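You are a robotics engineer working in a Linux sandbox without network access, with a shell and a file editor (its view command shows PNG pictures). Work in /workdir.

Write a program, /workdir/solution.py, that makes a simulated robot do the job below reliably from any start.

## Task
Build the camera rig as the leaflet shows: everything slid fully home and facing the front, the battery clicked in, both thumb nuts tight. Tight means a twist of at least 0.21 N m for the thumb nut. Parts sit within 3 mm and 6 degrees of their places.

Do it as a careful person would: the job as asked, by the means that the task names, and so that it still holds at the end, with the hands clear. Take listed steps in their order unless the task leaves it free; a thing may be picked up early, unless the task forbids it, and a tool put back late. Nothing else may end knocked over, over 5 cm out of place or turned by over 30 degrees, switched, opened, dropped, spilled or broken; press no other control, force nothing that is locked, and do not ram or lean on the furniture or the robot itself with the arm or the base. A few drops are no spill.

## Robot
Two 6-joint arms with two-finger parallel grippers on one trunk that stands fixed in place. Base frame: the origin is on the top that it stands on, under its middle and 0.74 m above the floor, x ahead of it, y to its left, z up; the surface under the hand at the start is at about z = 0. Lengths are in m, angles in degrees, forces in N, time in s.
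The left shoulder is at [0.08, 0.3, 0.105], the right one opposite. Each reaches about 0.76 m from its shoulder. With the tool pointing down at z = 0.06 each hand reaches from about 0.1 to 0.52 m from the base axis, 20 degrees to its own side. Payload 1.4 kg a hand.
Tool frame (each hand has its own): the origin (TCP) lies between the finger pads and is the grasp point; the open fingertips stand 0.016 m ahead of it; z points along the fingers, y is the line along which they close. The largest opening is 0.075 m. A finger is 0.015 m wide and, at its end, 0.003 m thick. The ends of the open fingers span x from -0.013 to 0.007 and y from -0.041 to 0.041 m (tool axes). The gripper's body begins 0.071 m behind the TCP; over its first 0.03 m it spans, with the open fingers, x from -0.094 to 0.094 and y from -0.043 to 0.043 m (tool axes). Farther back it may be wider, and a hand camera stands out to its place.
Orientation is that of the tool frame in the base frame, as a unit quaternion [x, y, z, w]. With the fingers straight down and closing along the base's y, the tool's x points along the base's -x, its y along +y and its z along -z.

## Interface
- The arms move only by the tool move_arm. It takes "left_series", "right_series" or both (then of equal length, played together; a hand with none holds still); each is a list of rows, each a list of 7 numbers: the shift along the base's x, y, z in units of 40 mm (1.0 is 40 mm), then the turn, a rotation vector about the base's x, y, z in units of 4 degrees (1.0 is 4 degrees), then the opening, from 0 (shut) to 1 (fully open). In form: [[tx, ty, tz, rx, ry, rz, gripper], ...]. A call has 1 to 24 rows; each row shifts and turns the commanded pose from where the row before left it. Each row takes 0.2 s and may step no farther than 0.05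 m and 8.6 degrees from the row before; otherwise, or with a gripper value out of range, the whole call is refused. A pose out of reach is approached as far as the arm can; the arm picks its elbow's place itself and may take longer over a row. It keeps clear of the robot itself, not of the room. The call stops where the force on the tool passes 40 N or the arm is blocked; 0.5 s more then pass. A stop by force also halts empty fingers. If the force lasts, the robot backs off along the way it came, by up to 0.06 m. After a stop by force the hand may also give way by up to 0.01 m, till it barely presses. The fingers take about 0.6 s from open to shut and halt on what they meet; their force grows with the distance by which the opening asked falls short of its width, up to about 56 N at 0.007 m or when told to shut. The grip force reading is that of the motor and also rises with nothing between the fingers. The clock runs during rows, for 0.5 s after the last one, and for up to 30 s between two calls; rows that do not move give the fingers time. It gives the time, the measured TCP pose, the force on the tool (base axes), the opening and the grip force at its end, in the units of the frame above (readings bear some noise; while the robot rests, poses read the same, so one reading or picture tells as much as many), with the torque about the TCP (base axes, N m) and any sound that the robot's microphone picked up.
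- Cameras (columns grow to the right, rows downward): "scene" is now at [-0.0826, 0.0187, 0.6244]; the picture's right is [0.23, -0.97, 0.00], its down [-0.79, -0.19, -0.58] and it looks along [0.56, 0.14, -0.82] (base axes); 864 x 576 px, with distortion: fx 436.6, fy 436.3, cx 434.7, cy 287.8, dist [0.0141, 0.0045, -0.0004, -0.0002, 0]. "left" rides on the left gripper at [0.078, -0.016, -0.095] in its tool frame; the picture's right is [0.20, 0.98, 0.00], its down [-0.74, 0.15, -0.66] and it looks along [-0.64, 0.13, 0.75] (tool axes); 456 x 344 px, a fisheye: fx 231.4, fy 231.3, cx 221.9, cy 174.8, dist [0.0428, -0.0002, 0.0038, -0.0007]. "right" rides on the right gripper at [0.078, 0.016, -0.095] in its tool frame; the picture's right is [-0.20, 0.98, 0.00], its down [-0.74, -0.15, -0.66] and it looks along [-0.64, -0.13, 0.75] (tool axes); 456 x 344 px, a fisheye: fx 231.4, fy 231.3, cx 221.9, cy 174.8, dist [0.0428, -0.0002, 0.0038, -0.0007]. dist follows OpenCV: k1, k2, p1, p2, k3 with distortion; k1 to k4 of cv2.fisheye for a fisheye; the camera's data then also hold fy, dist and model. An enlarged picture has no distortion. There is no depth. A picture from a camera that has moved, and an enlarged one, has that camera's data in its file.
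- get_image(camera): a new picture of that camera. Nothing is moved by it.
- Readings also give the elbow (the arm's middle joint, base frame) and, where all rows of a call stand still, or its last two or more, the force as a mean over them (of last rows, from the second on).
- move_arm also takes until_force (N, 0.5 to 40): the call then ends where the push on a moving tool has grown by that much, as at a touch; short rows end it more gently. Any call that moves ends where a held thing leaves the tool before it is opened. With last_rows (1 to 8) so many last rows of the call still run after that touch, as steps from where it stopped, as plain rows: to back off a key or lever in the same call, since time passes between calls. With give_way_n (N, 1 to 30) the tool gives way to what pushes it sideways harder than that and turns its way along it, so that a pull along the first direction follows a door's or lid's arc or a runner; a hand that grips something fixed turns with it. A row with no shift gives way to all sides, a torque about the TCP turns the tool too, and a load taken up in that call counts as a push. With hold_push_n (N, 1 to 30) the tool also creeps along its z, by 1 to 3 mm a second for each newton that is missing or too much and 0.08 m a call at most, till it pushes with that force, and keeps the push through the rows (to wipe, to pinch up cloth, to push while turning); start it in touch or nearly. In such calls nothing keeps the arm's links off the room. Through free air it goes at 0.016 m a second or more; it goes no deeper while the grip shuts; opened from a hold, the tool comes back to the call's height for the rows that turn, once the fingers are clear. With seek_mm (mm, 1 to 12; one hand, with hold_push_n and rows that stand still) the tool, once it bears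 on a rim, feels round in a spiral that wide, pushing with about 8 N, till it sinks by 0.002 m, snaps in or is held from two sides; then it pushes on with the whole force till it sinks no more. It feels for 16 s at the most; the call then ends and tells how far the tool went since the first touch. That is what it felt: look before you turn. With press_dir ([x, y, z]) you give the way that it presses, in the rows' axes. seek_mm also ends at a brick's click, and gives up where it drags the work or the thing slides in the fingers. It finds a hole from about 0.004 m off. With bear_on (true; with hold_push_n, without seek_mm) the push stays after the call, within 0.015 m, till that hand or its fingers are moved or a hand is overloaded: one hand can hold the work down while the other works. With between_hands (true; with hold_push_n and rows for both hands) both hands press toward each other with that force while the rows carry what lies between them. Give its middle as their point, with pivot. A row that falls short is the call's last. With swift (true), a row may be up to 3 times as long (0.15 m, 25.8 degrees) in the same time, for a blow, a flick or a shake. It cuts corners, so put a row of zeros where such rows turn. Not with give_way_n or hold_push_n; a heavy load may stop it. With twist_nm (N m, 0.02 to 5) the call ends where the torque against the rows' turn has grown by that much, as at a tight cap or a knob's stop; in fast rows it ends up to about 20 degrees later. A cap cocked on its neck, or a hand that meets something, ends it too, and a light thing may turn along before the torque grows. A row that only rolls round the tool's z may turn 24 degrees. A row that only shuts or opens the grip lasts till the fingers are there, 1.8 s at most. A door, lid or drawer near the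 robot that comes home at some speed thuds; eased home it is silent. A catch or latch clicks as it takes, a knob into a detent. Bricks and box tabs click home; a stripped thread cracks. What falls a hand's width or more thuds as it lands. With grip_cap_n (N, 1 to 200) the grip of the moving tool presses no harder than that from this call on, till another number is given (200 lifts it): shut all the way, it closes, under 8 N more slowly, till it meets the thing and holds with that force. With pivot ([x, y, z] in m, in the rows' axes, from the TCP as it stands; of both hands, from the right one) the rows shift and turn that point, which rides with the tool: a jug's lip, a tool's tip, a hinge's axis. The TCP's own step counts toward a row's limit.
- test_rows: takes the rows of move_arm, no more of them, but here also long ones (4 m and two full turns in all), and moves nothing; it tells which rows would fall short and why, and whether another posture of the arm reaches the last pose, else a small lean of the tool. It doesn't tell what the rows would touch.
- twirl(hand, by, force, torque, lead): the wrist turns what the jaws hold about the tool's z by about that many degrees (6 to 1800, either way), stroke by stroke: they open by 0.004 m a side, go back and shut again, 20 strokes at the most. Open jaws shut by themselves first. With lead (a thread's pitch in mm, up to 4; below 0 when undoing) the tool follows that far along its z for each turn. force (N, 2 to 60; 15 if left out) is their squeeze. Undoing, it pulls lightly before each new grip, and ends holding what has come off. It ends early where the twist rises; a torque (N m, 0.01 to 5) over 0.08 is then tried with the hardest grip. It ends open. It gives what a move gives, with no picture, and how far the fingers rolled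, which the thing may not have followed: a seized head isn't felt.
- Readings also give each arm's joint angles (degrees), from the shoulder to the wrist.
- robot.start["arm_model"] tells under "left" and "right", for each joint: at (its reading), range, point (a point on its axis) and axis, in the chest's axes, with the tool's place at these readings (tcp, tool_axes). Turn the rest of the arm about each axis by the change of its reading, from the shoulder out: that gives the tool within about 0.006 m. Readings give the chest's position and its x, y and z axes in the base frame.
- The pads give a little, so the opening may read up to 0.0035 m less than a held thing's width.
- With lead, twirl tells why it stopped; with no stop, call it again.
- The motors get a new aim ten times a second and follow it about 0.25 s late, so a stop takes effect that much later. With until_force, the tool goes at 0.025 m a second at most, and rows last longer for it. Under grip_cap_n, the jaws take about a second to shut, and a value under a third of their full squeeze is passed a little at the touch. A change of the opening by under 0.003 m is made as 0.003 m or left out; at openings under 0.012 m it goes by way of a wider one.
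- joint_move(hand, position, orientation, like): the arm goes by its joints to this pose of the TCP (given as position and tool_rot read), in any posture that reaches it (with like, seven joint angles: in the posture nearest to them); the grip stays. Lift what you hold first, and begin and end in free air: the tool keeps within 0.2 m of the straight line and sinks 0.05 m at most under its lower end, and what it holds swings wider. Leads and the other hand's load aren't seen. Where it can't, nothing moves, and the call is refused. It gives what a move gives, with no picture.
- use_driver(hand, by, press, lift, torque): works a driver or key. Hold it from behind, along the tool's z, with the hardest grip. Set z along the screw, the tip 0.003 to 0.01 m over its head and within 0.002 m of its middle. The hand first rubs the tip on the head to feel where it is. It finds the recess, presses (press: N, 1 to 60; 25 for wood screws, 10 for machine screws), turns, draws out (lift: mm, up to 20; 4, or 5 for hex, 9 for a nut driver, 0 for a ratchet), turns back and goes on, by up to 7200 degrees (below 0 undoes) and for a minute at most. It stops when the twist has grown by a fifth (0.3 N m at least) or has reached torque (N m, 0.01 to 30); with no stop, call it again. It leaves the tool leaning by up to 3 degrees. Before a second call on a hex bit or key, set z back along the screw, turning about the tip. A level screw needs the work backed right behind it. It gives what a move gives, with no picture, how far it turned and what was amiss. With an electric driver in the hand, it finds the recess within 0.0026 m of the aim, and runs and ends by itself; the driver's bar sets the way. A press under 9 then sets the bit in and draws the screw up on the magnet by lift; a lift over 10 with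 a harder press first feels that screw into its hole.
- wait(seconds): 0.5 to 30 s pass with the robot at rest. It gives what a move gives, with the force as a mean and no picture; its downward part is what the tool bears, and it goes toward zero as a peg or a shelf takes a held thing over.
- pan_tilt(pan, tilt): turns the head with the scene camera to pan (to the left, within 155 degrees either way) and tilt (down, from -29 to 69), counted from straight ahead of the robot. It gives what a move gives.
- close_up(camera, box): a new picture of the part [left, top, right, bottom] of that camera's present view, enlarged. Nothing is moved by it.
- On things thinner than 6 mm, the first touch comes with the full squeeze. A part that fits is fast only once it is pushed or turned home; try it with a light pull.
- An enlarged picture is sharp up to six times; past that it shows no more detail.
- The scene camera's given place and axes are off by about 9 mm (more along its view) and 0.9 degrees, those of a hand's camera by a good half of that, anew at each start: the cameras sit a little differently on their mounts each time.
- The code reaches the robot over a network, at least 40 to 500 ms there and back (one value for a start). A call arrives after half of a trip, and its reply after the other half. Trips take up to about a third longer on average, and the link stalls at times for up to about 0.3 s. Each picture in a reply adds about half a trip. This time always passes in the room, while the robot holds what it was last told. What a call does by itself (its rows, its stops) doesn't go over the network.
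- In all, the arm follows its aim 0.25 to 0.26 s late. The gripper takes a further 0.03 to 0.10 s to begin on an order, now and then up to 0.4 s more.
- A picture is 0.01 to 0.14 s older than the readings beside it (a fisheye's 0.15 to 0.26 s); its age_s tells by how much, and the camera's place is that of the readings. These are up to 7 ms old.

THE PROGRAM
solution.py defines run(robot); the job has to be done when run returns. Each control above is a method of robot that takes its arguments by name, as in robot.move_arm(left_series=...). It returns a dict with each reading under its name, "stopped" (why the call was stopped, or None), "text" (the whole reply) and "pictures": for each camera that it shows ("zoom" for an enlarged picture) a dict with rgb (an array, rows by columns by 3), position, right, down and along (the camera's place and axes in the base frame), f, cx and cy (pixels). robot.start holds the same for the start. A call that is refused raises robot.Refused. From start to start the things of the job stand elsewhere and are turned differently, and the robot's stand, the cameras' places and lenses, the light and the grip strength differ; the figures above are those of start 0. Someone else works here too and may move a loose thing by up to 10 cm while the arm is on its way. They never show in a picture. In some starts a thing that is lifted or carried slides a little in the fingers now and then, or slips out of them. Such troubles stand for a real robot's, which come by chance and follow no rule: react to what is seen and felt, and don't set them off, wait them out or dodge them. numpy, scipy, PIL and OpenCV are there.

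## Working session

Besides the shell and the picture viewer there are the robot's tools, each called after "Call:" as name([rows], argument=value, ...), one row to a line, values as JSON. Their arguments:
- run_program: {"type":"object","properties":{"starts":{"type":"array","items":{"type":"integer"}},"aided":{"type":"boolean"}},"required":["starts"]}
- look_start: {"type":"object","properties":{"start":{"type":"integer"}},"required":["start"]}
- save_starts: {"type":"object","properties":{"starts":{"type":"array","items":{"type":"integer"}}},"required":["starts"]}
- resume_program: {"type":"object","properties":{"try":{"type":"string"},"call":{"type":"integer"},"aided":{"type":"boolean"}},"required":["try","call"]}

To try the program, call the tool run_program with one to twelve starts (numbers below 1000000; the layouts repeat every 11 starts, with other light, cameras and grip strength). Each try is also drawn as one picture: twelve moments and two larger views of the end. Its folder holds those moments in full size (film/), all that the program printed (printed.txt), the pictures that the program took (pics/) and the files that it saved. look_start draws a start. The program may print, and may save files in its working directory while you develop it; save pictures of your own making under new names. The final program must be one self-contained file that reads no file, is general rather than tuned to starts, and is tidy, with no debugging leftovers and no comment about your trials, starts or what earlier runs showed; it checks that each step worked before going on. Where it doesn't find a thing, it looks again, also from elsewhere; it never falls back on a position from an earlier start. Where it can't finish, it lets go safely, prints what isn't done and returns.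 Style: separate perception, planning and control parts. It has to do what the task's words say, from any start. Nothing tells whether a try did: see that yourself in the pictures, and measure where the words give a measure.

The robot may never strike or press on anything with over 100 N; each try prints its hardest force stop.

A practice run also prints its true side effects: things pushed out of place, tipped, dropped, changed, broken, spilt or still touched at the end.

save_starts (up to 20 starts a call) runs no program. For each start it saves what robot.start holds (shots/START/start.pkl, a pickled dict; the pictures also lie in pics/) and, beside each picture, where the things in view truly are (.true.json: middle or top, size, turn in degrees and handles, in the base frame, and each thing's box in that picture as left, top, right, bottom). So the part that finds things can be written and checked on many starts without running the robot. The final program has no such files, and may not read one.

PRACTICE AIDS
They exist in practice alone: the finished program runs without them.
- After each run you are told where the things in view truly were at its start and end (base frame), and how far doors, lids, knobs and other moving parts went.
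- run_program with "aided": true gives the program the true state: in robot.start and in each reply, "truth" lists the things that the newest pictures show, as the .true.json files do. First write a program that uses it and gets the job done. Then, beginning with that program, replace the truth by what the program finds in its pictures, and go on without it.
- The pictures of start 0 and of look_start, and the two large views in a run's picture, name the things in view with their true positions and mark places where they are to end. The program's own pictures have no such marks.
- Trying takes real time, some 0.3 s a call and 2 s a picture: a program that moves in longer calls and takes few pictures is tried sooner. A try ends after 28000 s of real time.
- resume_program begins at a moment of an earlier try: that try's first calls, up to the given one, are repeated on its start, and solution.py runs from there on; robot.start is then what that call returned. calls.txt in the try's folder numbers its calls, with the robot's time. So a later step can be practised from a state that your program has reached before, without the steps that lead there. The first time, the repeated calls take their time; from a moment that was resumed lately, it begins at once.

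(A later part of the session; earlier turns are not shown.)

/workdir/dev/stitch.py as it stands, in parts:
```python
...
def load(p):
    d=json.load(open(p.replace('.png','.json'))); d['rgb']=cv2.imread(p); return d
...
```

View /workdir/out/leaf.png

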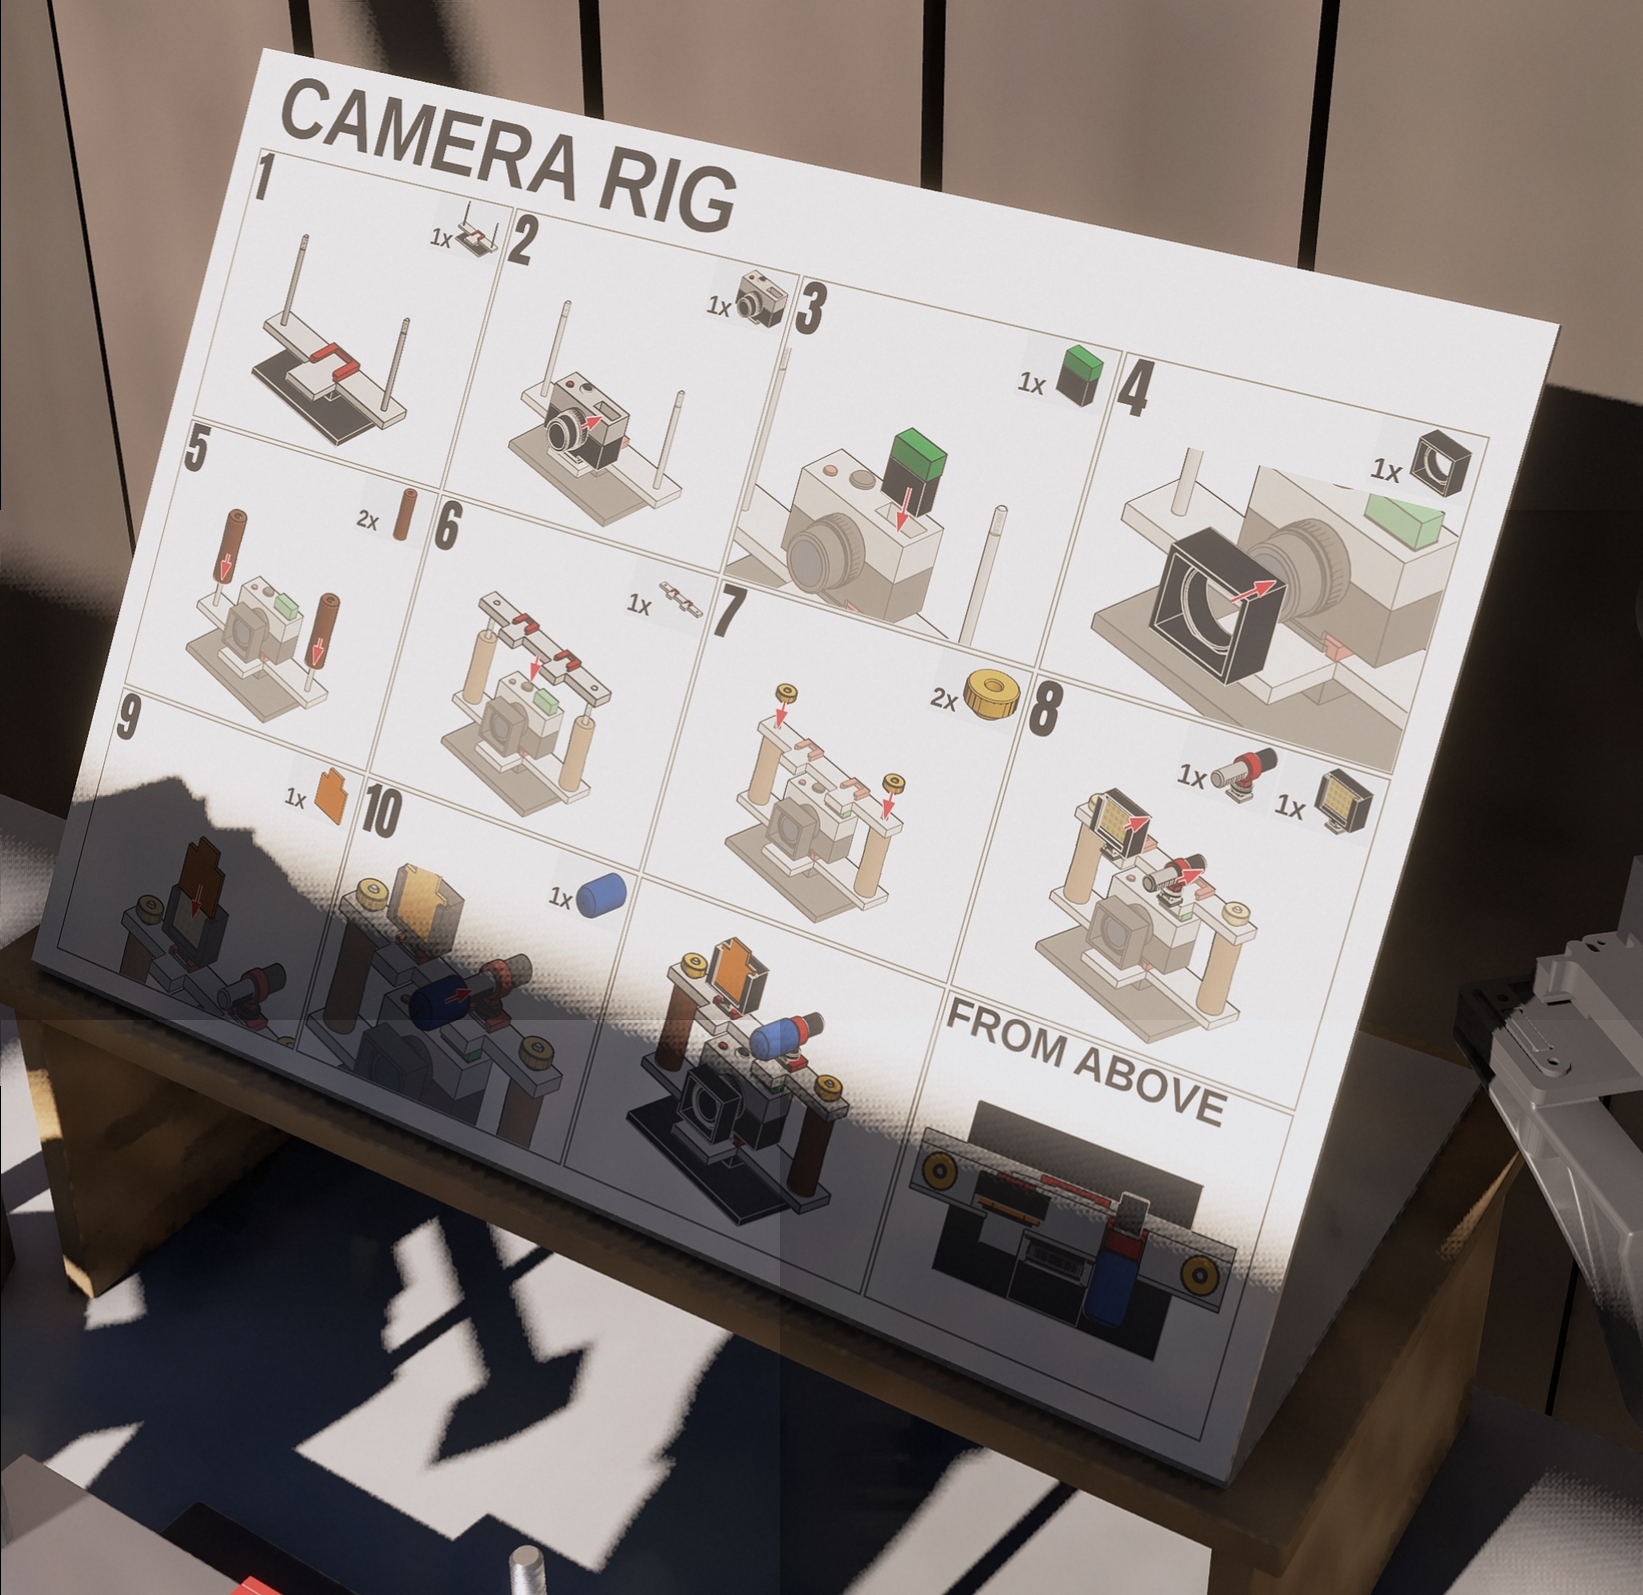

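View /workdir/out/table.png

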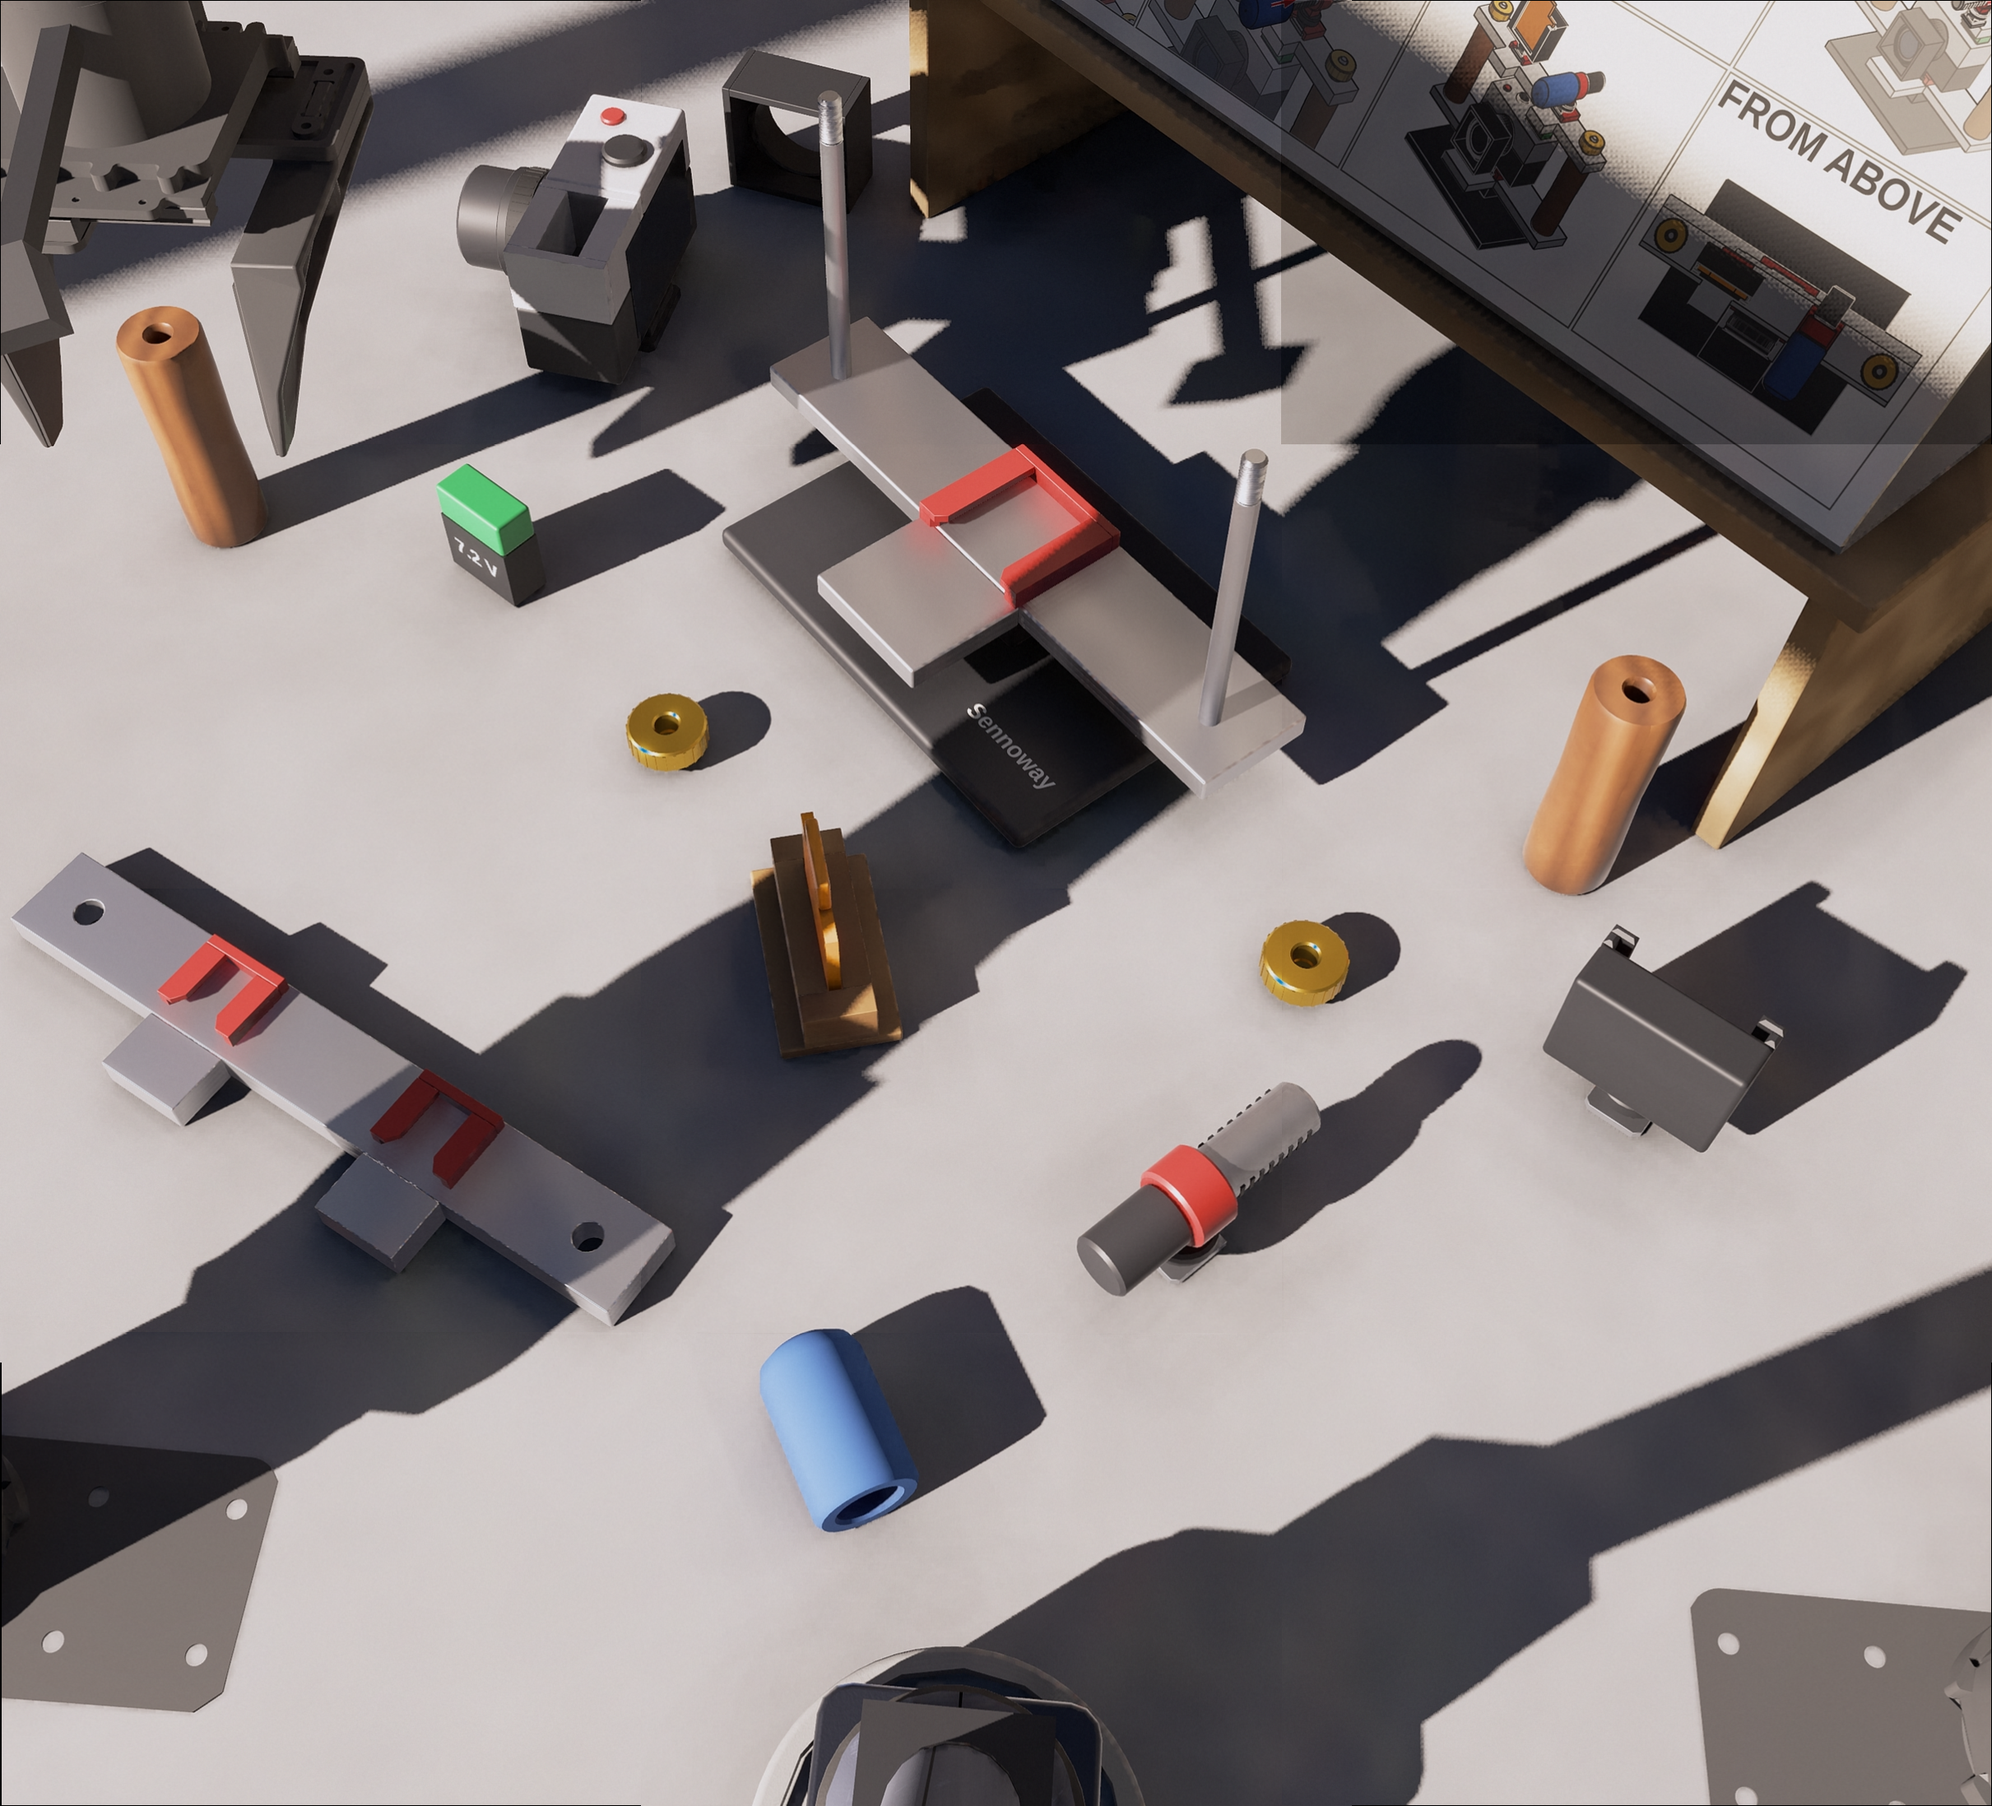

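```bash
cd /workdir; cat > dev/ov.py <<'E'
import json,cv2,numpy as np,pickle
ims=[]
for s in range(11):
    d=pickle.load(open(f'shots/{s}/start.pkl','rb'))
    im=d['pictures']['scene']['rgb'][:,:,::-1].copy()
    cv2.putText(im,str(s),(10,40),0,1.4,(0,255,255),3)
    ims.append(cv2.resize(im,(648,432),interpolation=cv2.INTER_AREA))
    t=json.load(open(f'shots/{s}/pics/000_scene.true.json'))
    print(s,d['head pan, tilt'],d['left_position'],d['right_position'],d['chest position'],np.round(d['pictures']['scene']['position'],3))
    print('   ','; '.join(f"{x['name'].split()[-1]} {x['centre'][0]:.2f},{x['centre'][1]:.2f},{x['yaw']:.0f}" for x in t['things']))
ims.append(ims[0]*0)
cv2.imwrite('out/ov.png',np.vstack([np.hstack(ims[i:i+3]) for i in range(0,12,3)]))
E
python3 dev/ov.py
```

```text
0 [13.6, 54.8] [0.3985, 0.295, 0.1148] [0.379, -0.4048, 0.1276] [-0.0001, -0.0001, 0.1049] [-0.083  0.019  0.624]
    stand 0.43,0.02,-137; camera 0.58,0.21,171; hood 0.68,0.12,-105; grip 0.45,0.32,-145; grip 0.34,-0.18,-126; bar 0.21,0.22,-118; light 0.25,-0.20,55; filter 0.28,0.07,-164; microphone 0.19,-0.06,45; windshield 0.12,0.04,119; battery 0.43,0.21,-126; nut 0.36,0.13,-115; nut 0.28,-0.09,44; holder 0.28,0.07,-164; leaflet 0.57,-0.15,-135
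1 [16.1, 57.3] [0.396, 0.2953, 0.1215] [0.397, -0.2954, 0.1247] [0.0001, -0.0002, 0.1051] [-0.086  0.021  0.621]
    stand 0.43,0.11,-89; camera 0.44,0.30,-90; hood 0.28,0.38,-179; grip 0.36,0.28,25; grip 0.34,-0.15,138; bar 0.18,0.17,81; light 0.27,0.06,13; filter 0.48,-0.12,-58; microphone 0.65,-0.18,125; windshield 0.26,-0.21,-166; battery 0.28,0.26,-106; nut 0.31,0.12,74; nut 0.28,-0.04,-3; holder 0.48,-0.12,-58; leaflet 0.66,0.10,-90
2 [6.2, 56.6] [0.3974, 0.2953, 0.121] [0.3968, -0.2956, 0.1242] [0.0001, 0.0001, 0.1051] [-0.083  0.008  0.622]
    stand 0.48,0.17,-136; camera 0.67,0.26,-133; hood 0.69,0.39,-16; grip 0.75,0.33,103; grip 0.35,-0.07,129; bar 0.36,0.46,8; light 0.32,-0.18,55; filter 0.34,0.03,-167; microphone 0.26,0.10,151; windshield 0.20,-0.10,-175; battery 0.58,0.34,73; nut 0.47,0.34,-112; nut 0.38,0.26,-61; holder 0.34,0.02,-167; leaflet 0.65,-0.01,-135
3 [13.3, 49.4] [0.3932, 0.2955, 0.1247] [0.3045, -0.2959, 0.1276] [0.0001, -0.0003, 0.1051] [-0.076  0.02   0.632]
    stand 0.46,0.05,-136; camera 0.61,0.23,-101; hood 0.73,0.28,-5; grip 0.82,0.28,62; grip 0.27,-0.21,15; bar 0.36,0.29,74; light 0.18,-0.15,114; filter 0.23,-0.03,-109; microphone 0.23,0.11,37; windshield 0.14,-0.01,165; battery 0.48,0.23,-111; nut 0.43,0.18,-147; nut 0.30,0.04,104; holder 0.23,-0.03,-109; leaflet 0.61,-0.12,-135
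4 [21.9, 50.8] [0.2, 0.5227, 0.1167] [0.3982, -0.2955, 0.1243] [-0.0001, -0.0, 0.105] [-0.082  0.031  0.63 ]
    stand 0.43,0.20,-134; camera 0.62,0.34,-119; hood 0.42,0.50,114; grip 0.74,0.31,-111; grip 0.18,0.17,128; bar 0.24,0.41,-180; light 0.24,-0.10,117; filter 0.26,0.08,-149; microphone 0.38,-0.19,-177; windshield 0.20,0.00,136; battery 0.49,0.40,104; nut 0.36,0.30,-140; nut 0.28,0.19,-134; leaflet 0.61,0.03,-135; holder 0.26,0.08,-149
5 [30.9, 49.0] [0.1881, 0.621, 0.1169] [0.3973, -0.2958, 0.1245] [-0.0001, -0.0, 0.1049] [-0.086  0.044  0.633]
    stand 0.42,0.30,-90; camera 0.45,0.55,-3; hood 0.28,0.61,-20; grip 0.18,0.18,27; bar 0.20,0.37,-82; light 0.47,0.04,14; filter 0.38,0.07,-85; microphone 0.32,0.05,13; windshield 0.48,-0.11,158; battery 0.36,0.53,6; nut 0.41,0.46,-126; nut 0.29,0.27,46; holder 0.38,0.07,-85
6 [27.7, 54.3] [0.3972, 0.295, 0.1236] [0.3971, -0.2951, 0.1245] [0.0001, 0.0001, 0.1049] [-0.089  0.037  0.625]
    stand 0.41,0.16,-135; camera 0.55,0.32,-166; hood 0.53,0.46,108; grip 0.69,0.39,50; grip 0.16,-0.06,81; bar 0.27,0.43,-127; light 0.09,-0.10,-56; filter 0.24,0.02,-123; microphone 0.26,-0.10,-170; windshield 0.10,0.15,-17; battery 0.42,0.41,123; nut 0.34,0.27,-114; nut 0.24,0.14,-112; holder 0.24,0.02,-123; leaflet 0.57,-0.01,-135
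7 [-4.2, 58.9] [0.3978, 0.2954, 0.1205] [0.3968, -0.2953, 0.1243] [-0.0, 0.0001, 0.105] [-0.086 -0.006  0.619]
    stand 0.54,0.11,-142; camera 0.65,0.29,-131; hood 0.74,0.37,4; grip 0.63,0.39,-84; grip 0.37,-0.28,128; bar 0.34,0.27,31; light 0.13,-0.13,24; filter 0.37,-0.06,-116; microphone 0.27,-0.13,-129; windshield 0.21,0.10,-19; battery 0.56,0.36,-6; nut 0.46,0.25,-62; nut 0.39,0.14,114; holder 0.37,-0.06,-116; leaflet 0.68,-0.04,-135
8 [-24.8, 58.3] [0.3937, 0.2953, 0.124] [0.1616, -0.5416, 0.1241] [0.0001, -0.0001, 0.1049] [-0.092 -0.032  0.62 ]
    stand 0.45,-0.18,-40; camera 0.28,-0.01,-20; hood 0.13,0.07,-43; grip 0.11,-0.12,58; grip 0.61,-0.25,-140; bar 0.23,-0.29,-51; light 0.72,-0.52,125; filter 0.60,-0.35,-58; microphone 0.64,-0.46,-108; windshield 0.36,-0.44,124; battery 0.23,-0.11,-20; nut 0.32,-0.25,-9; nut 0.42,-0.35,-30; leaflet 0.61,-0.03,-45
9 [18.0, 59.0] [0.3959, 0.2961, 0.1235] [0.3062, -0.2956, 0.1216] [0.0001, 0.0, 0.1052] [-0.089  0.023  0.619]
    stand 0.40,0.09,-133; camera 0.57,0.26,-150; hood 0.72,0.31,-55; grip 0.71,0.23,6; grip 0.22,-0.16,76; bar 0.30,0.39,-136; light 0.12,-0.12,-169; filter 0.22,-0.03,-131; microphone 0.02,-0.19,134; windshield 0.21,0.22,-60; battery 0.35,0.23,-129; nut 0.39,0.30,-10; nut 0.25,0.14,-4; holder 0.22,-0.03,-131; leaflet 0.57,-0.08,-135
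10 [1.6, 52.5] [0.3965, 0.2953, 0.127] [0.304, -0.2961, 0.1274] [0.0, -0.0001, 0.1049] [-0.078  0.002  0.628]
    stand 0.43,0.05,-135; camera 0.62,0.21,98; hood 0.59,0.38,-90; grip 0.67,0.32,-17; grip 0.13,-0.13,172; bar 0.29,0.25,-123; light 0.35,-0.32,88; filter 0.28,-0.07,-125; microphone 0.29,-0.17,-71; windshield 0.15,0.07,152; battery 0.52,0.34,-171; nut 0.42,0.22,100; nut 0.28,0.08,-160; holder 0.28,-0.07,-125; leaflet 0.61,-0.12,-135
```

View /workdir/out/ov.png

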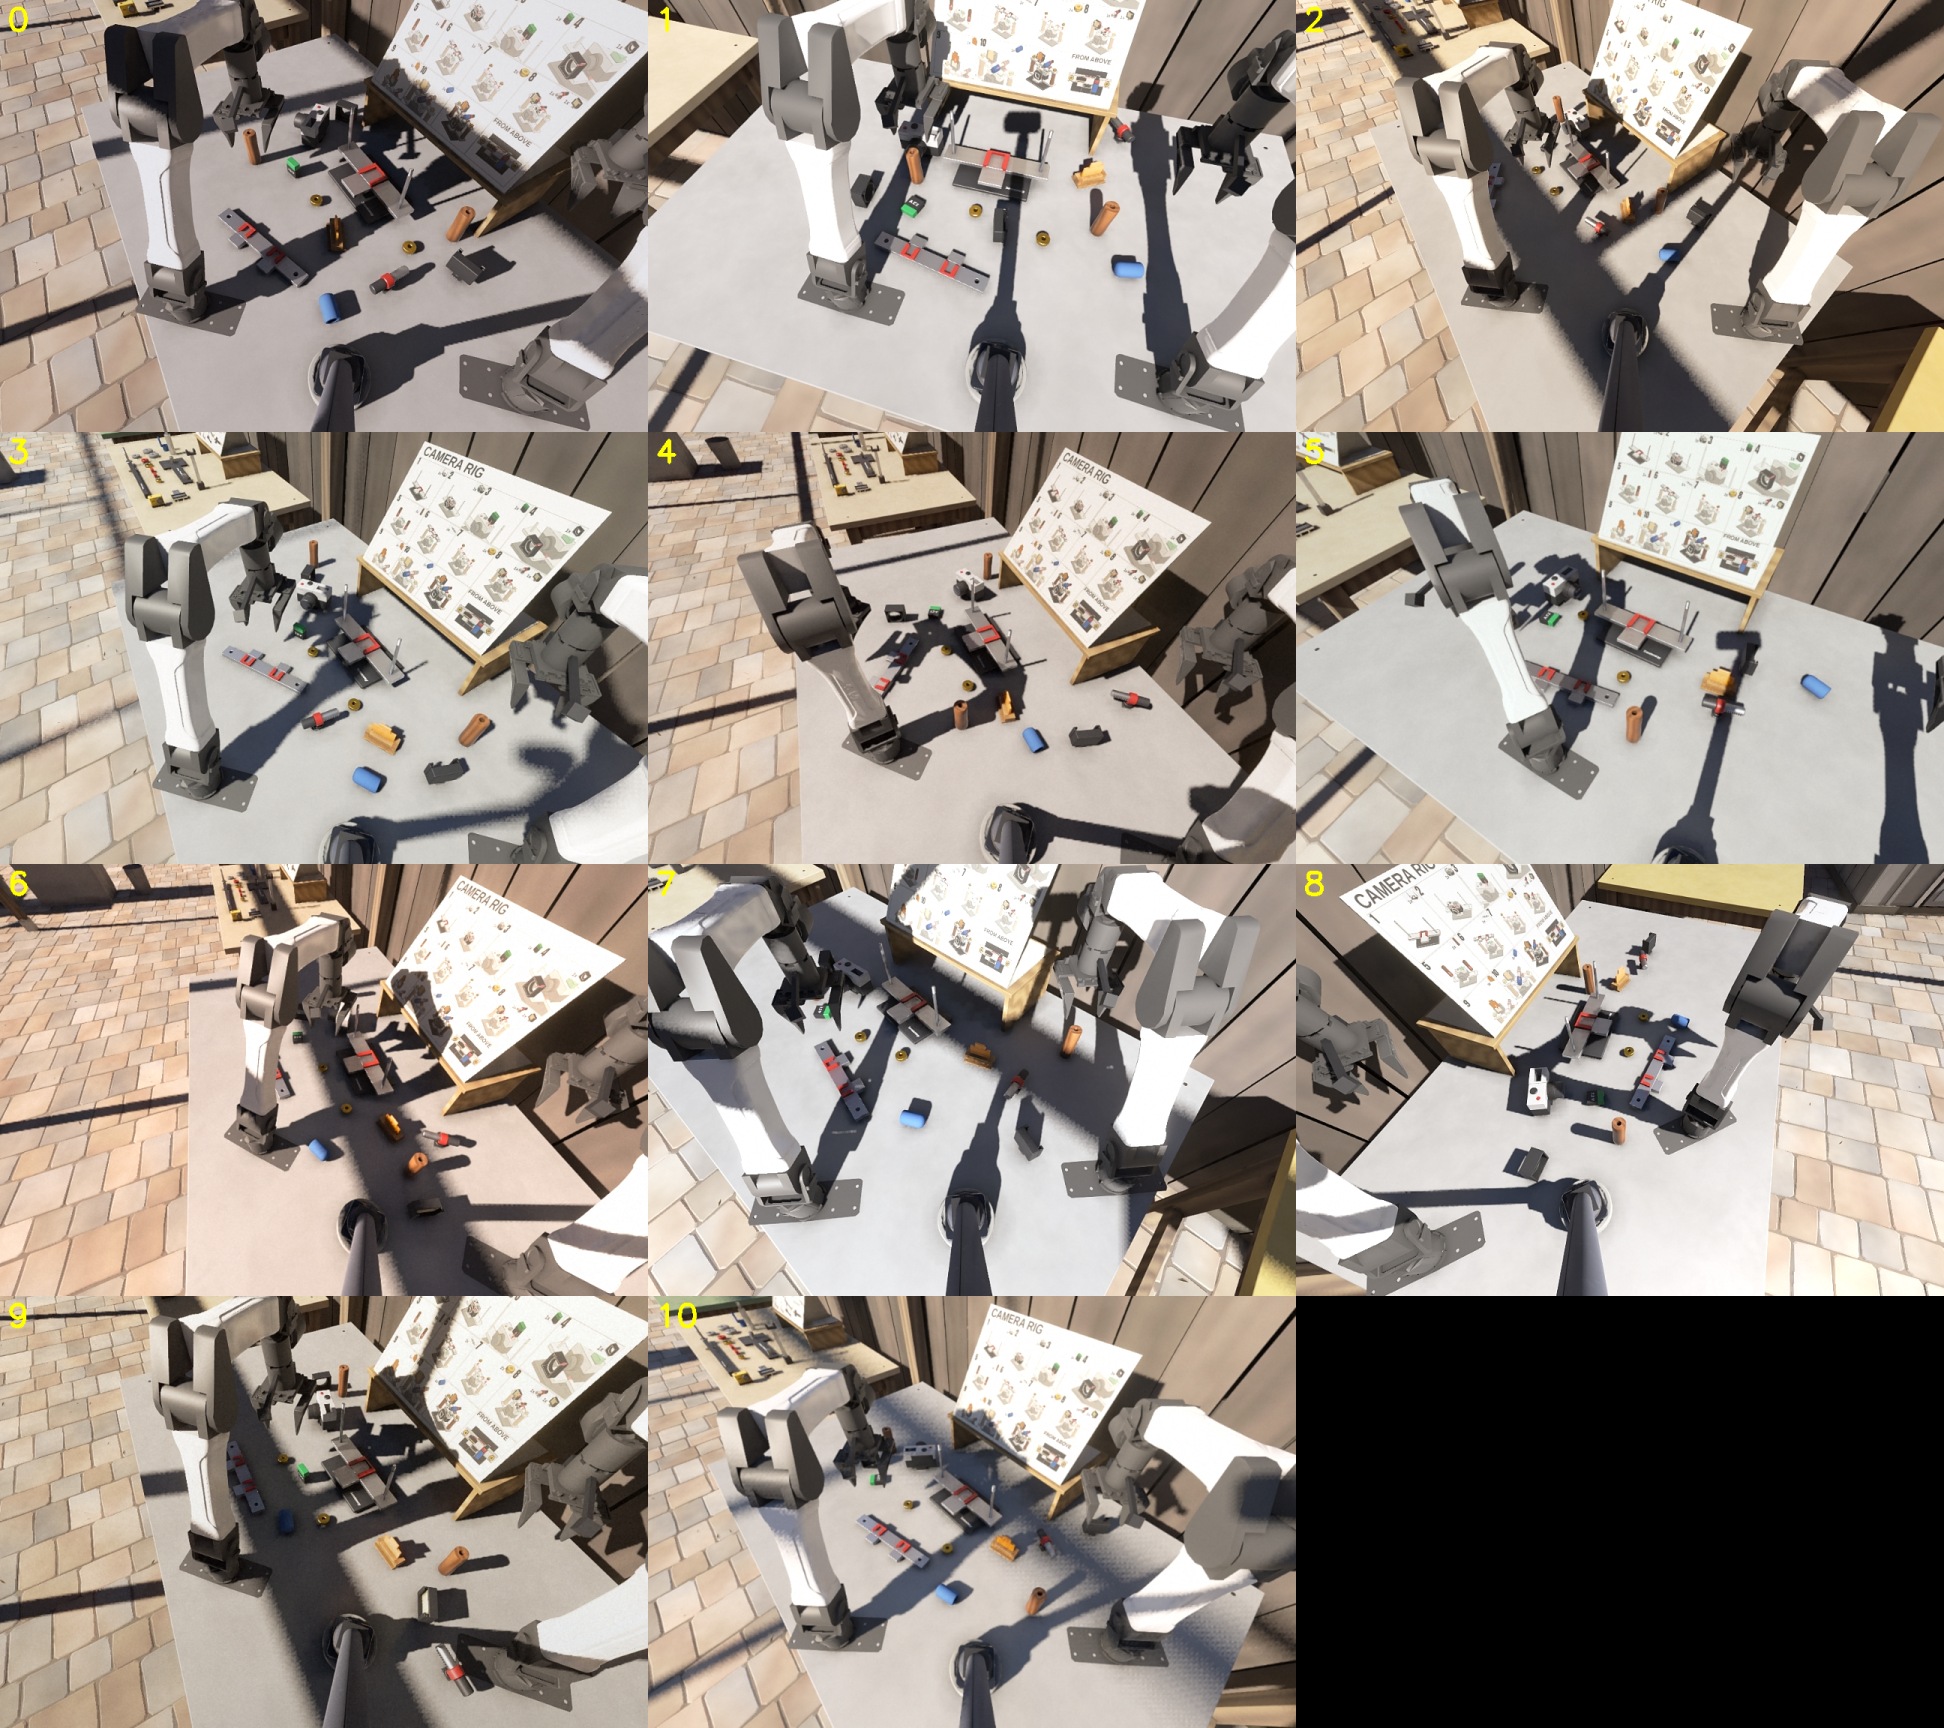

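```bash
cd /workdir; cat > dev/t1.py <<'E'
import json,collections,glob
D=collections.defaultdict(lambda: collections.defaultdict(list))
for s in range(11):
    t=json.load(open(f'shots/{s}/pics/000_scene.true.json'))
    for x in t['things']:
        D[x['name']][(tuple(x['size']),x['tilt'],tuple(x['foot_top_z']),tuple(k for k in x if k not in('name','centre','size','yaw','tilt','foot_top_z','box')))].append(s)
for n in D:
    print(n)
    for k,v in D[n].items(): print('    ',k,v)
E
python3 dev/t1.py; cat > solution.py <<'E'
import numpy as np
def run(robot):
    t=[x for x in robot.start['truth'] if 'stand' in x['name']][0]
    y=np.radians(round(t['yaw']/45)*45+90)
    c=np.array(t['centre'][:2])+0.23*np.array([np.cos(y),np.sin(y)])
    pan=np.degrees(np.arctan2(c[1],c[0]+0.09))
    r=robot.pan_tilt(pan=pan,tilt=30)
    r=robot.get_image(camera='scene')
    r=robot.close_up(camera='scene',box=[432-216,288-144,432+216,288+144])
E
```

```text
rig stand
     ((0.25, 0.13, 0.164), 0, (0.0, 0.164), ()) [0, 1, 2, 3, 4, 5, 6, 7, 8, 9, 10]
compact camera
     ((0.1, 0.078, 0.07), 0, (0.0, 0.07), ()) [0, 1, 2, 3, 4, 5, 6, 7, 8, 9, 10]
lens hood
     ((0.056, 0.03, 0.05), 0, (0.0, 0.05), ()) [0, 1, 2, 3, 4, 5, 6, 7, 8, 9, 10]
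wooden grip
     ((0.03, 0.03, 0.095), 0, (0.0, 0.095), ()) [0, 0, 1, 1, 2, 2, 3, 3, 4, 4, 5, 6, 6, 7, 7, 8, 8, 9, 9, 10, 10]
top bar
     ((0.25, 0.054, 0.018), 0, (0.0, 0.018), ()) [0, 1, 2, 3, 4, 5, 6, 7, 8, 9, 10]
camera light
     ((0.058, 0.027, 0.06), 0, (0.0, 0.06), ()) [0, 1, 2, 3, 4, 5, 6, 7, 8, 9, 10]
colour filter
     ((0.05, 0.004, 0.058), 0, (0.005, 0.063), ()) [0, 1, 2, 3, 4, 5, 6, 7, 8, 9, 10]
shotgun microphone
     ((0.027, 0.084, 0.048), 0, (0.0, 0.048), ()) [0, 1, 2, 3, 4, 5, 6, 7, 8, 9, 10]
foam windshield
     ((0.03, 0.052, 0.03), 0, (0.0, 0.031), ()) [0, 1, 2, 3, 4, 5, 6, 7, 8, 9, 10]
camera battery
     ((0.034, 0.016, 0.043), 0, (0.0, 0.043), ()) [0, 3, 9]
     ((0.034, 0.016, 0.043), 90, (0.0, 0.016), ()) [1, 2, 4, 5, 6, 7, 8, 10]
thumb nut
     ((0.028, 0.028, 0.015), 0, (0.0, 0.015), ()) [0, 0, 1, 1, 2, 2, 3, 3, 4, 4, 5, 5, 6, 6, 7, 7, 8, 8, 9, 9, 10, 10]
filter holder
     ((0.072, 0.04, 0.022), 0, (0.0, 0.022), ()) [0, 1, 2, 3, 4, 5, 6, 7, 9, 10]
rig leaflet
     ((0.42, 0.193, 0.265), 0, (0.14, 0.405), ()) [0, 1, 2, 3, 4, 6, 7, 8, 9, 10]
```

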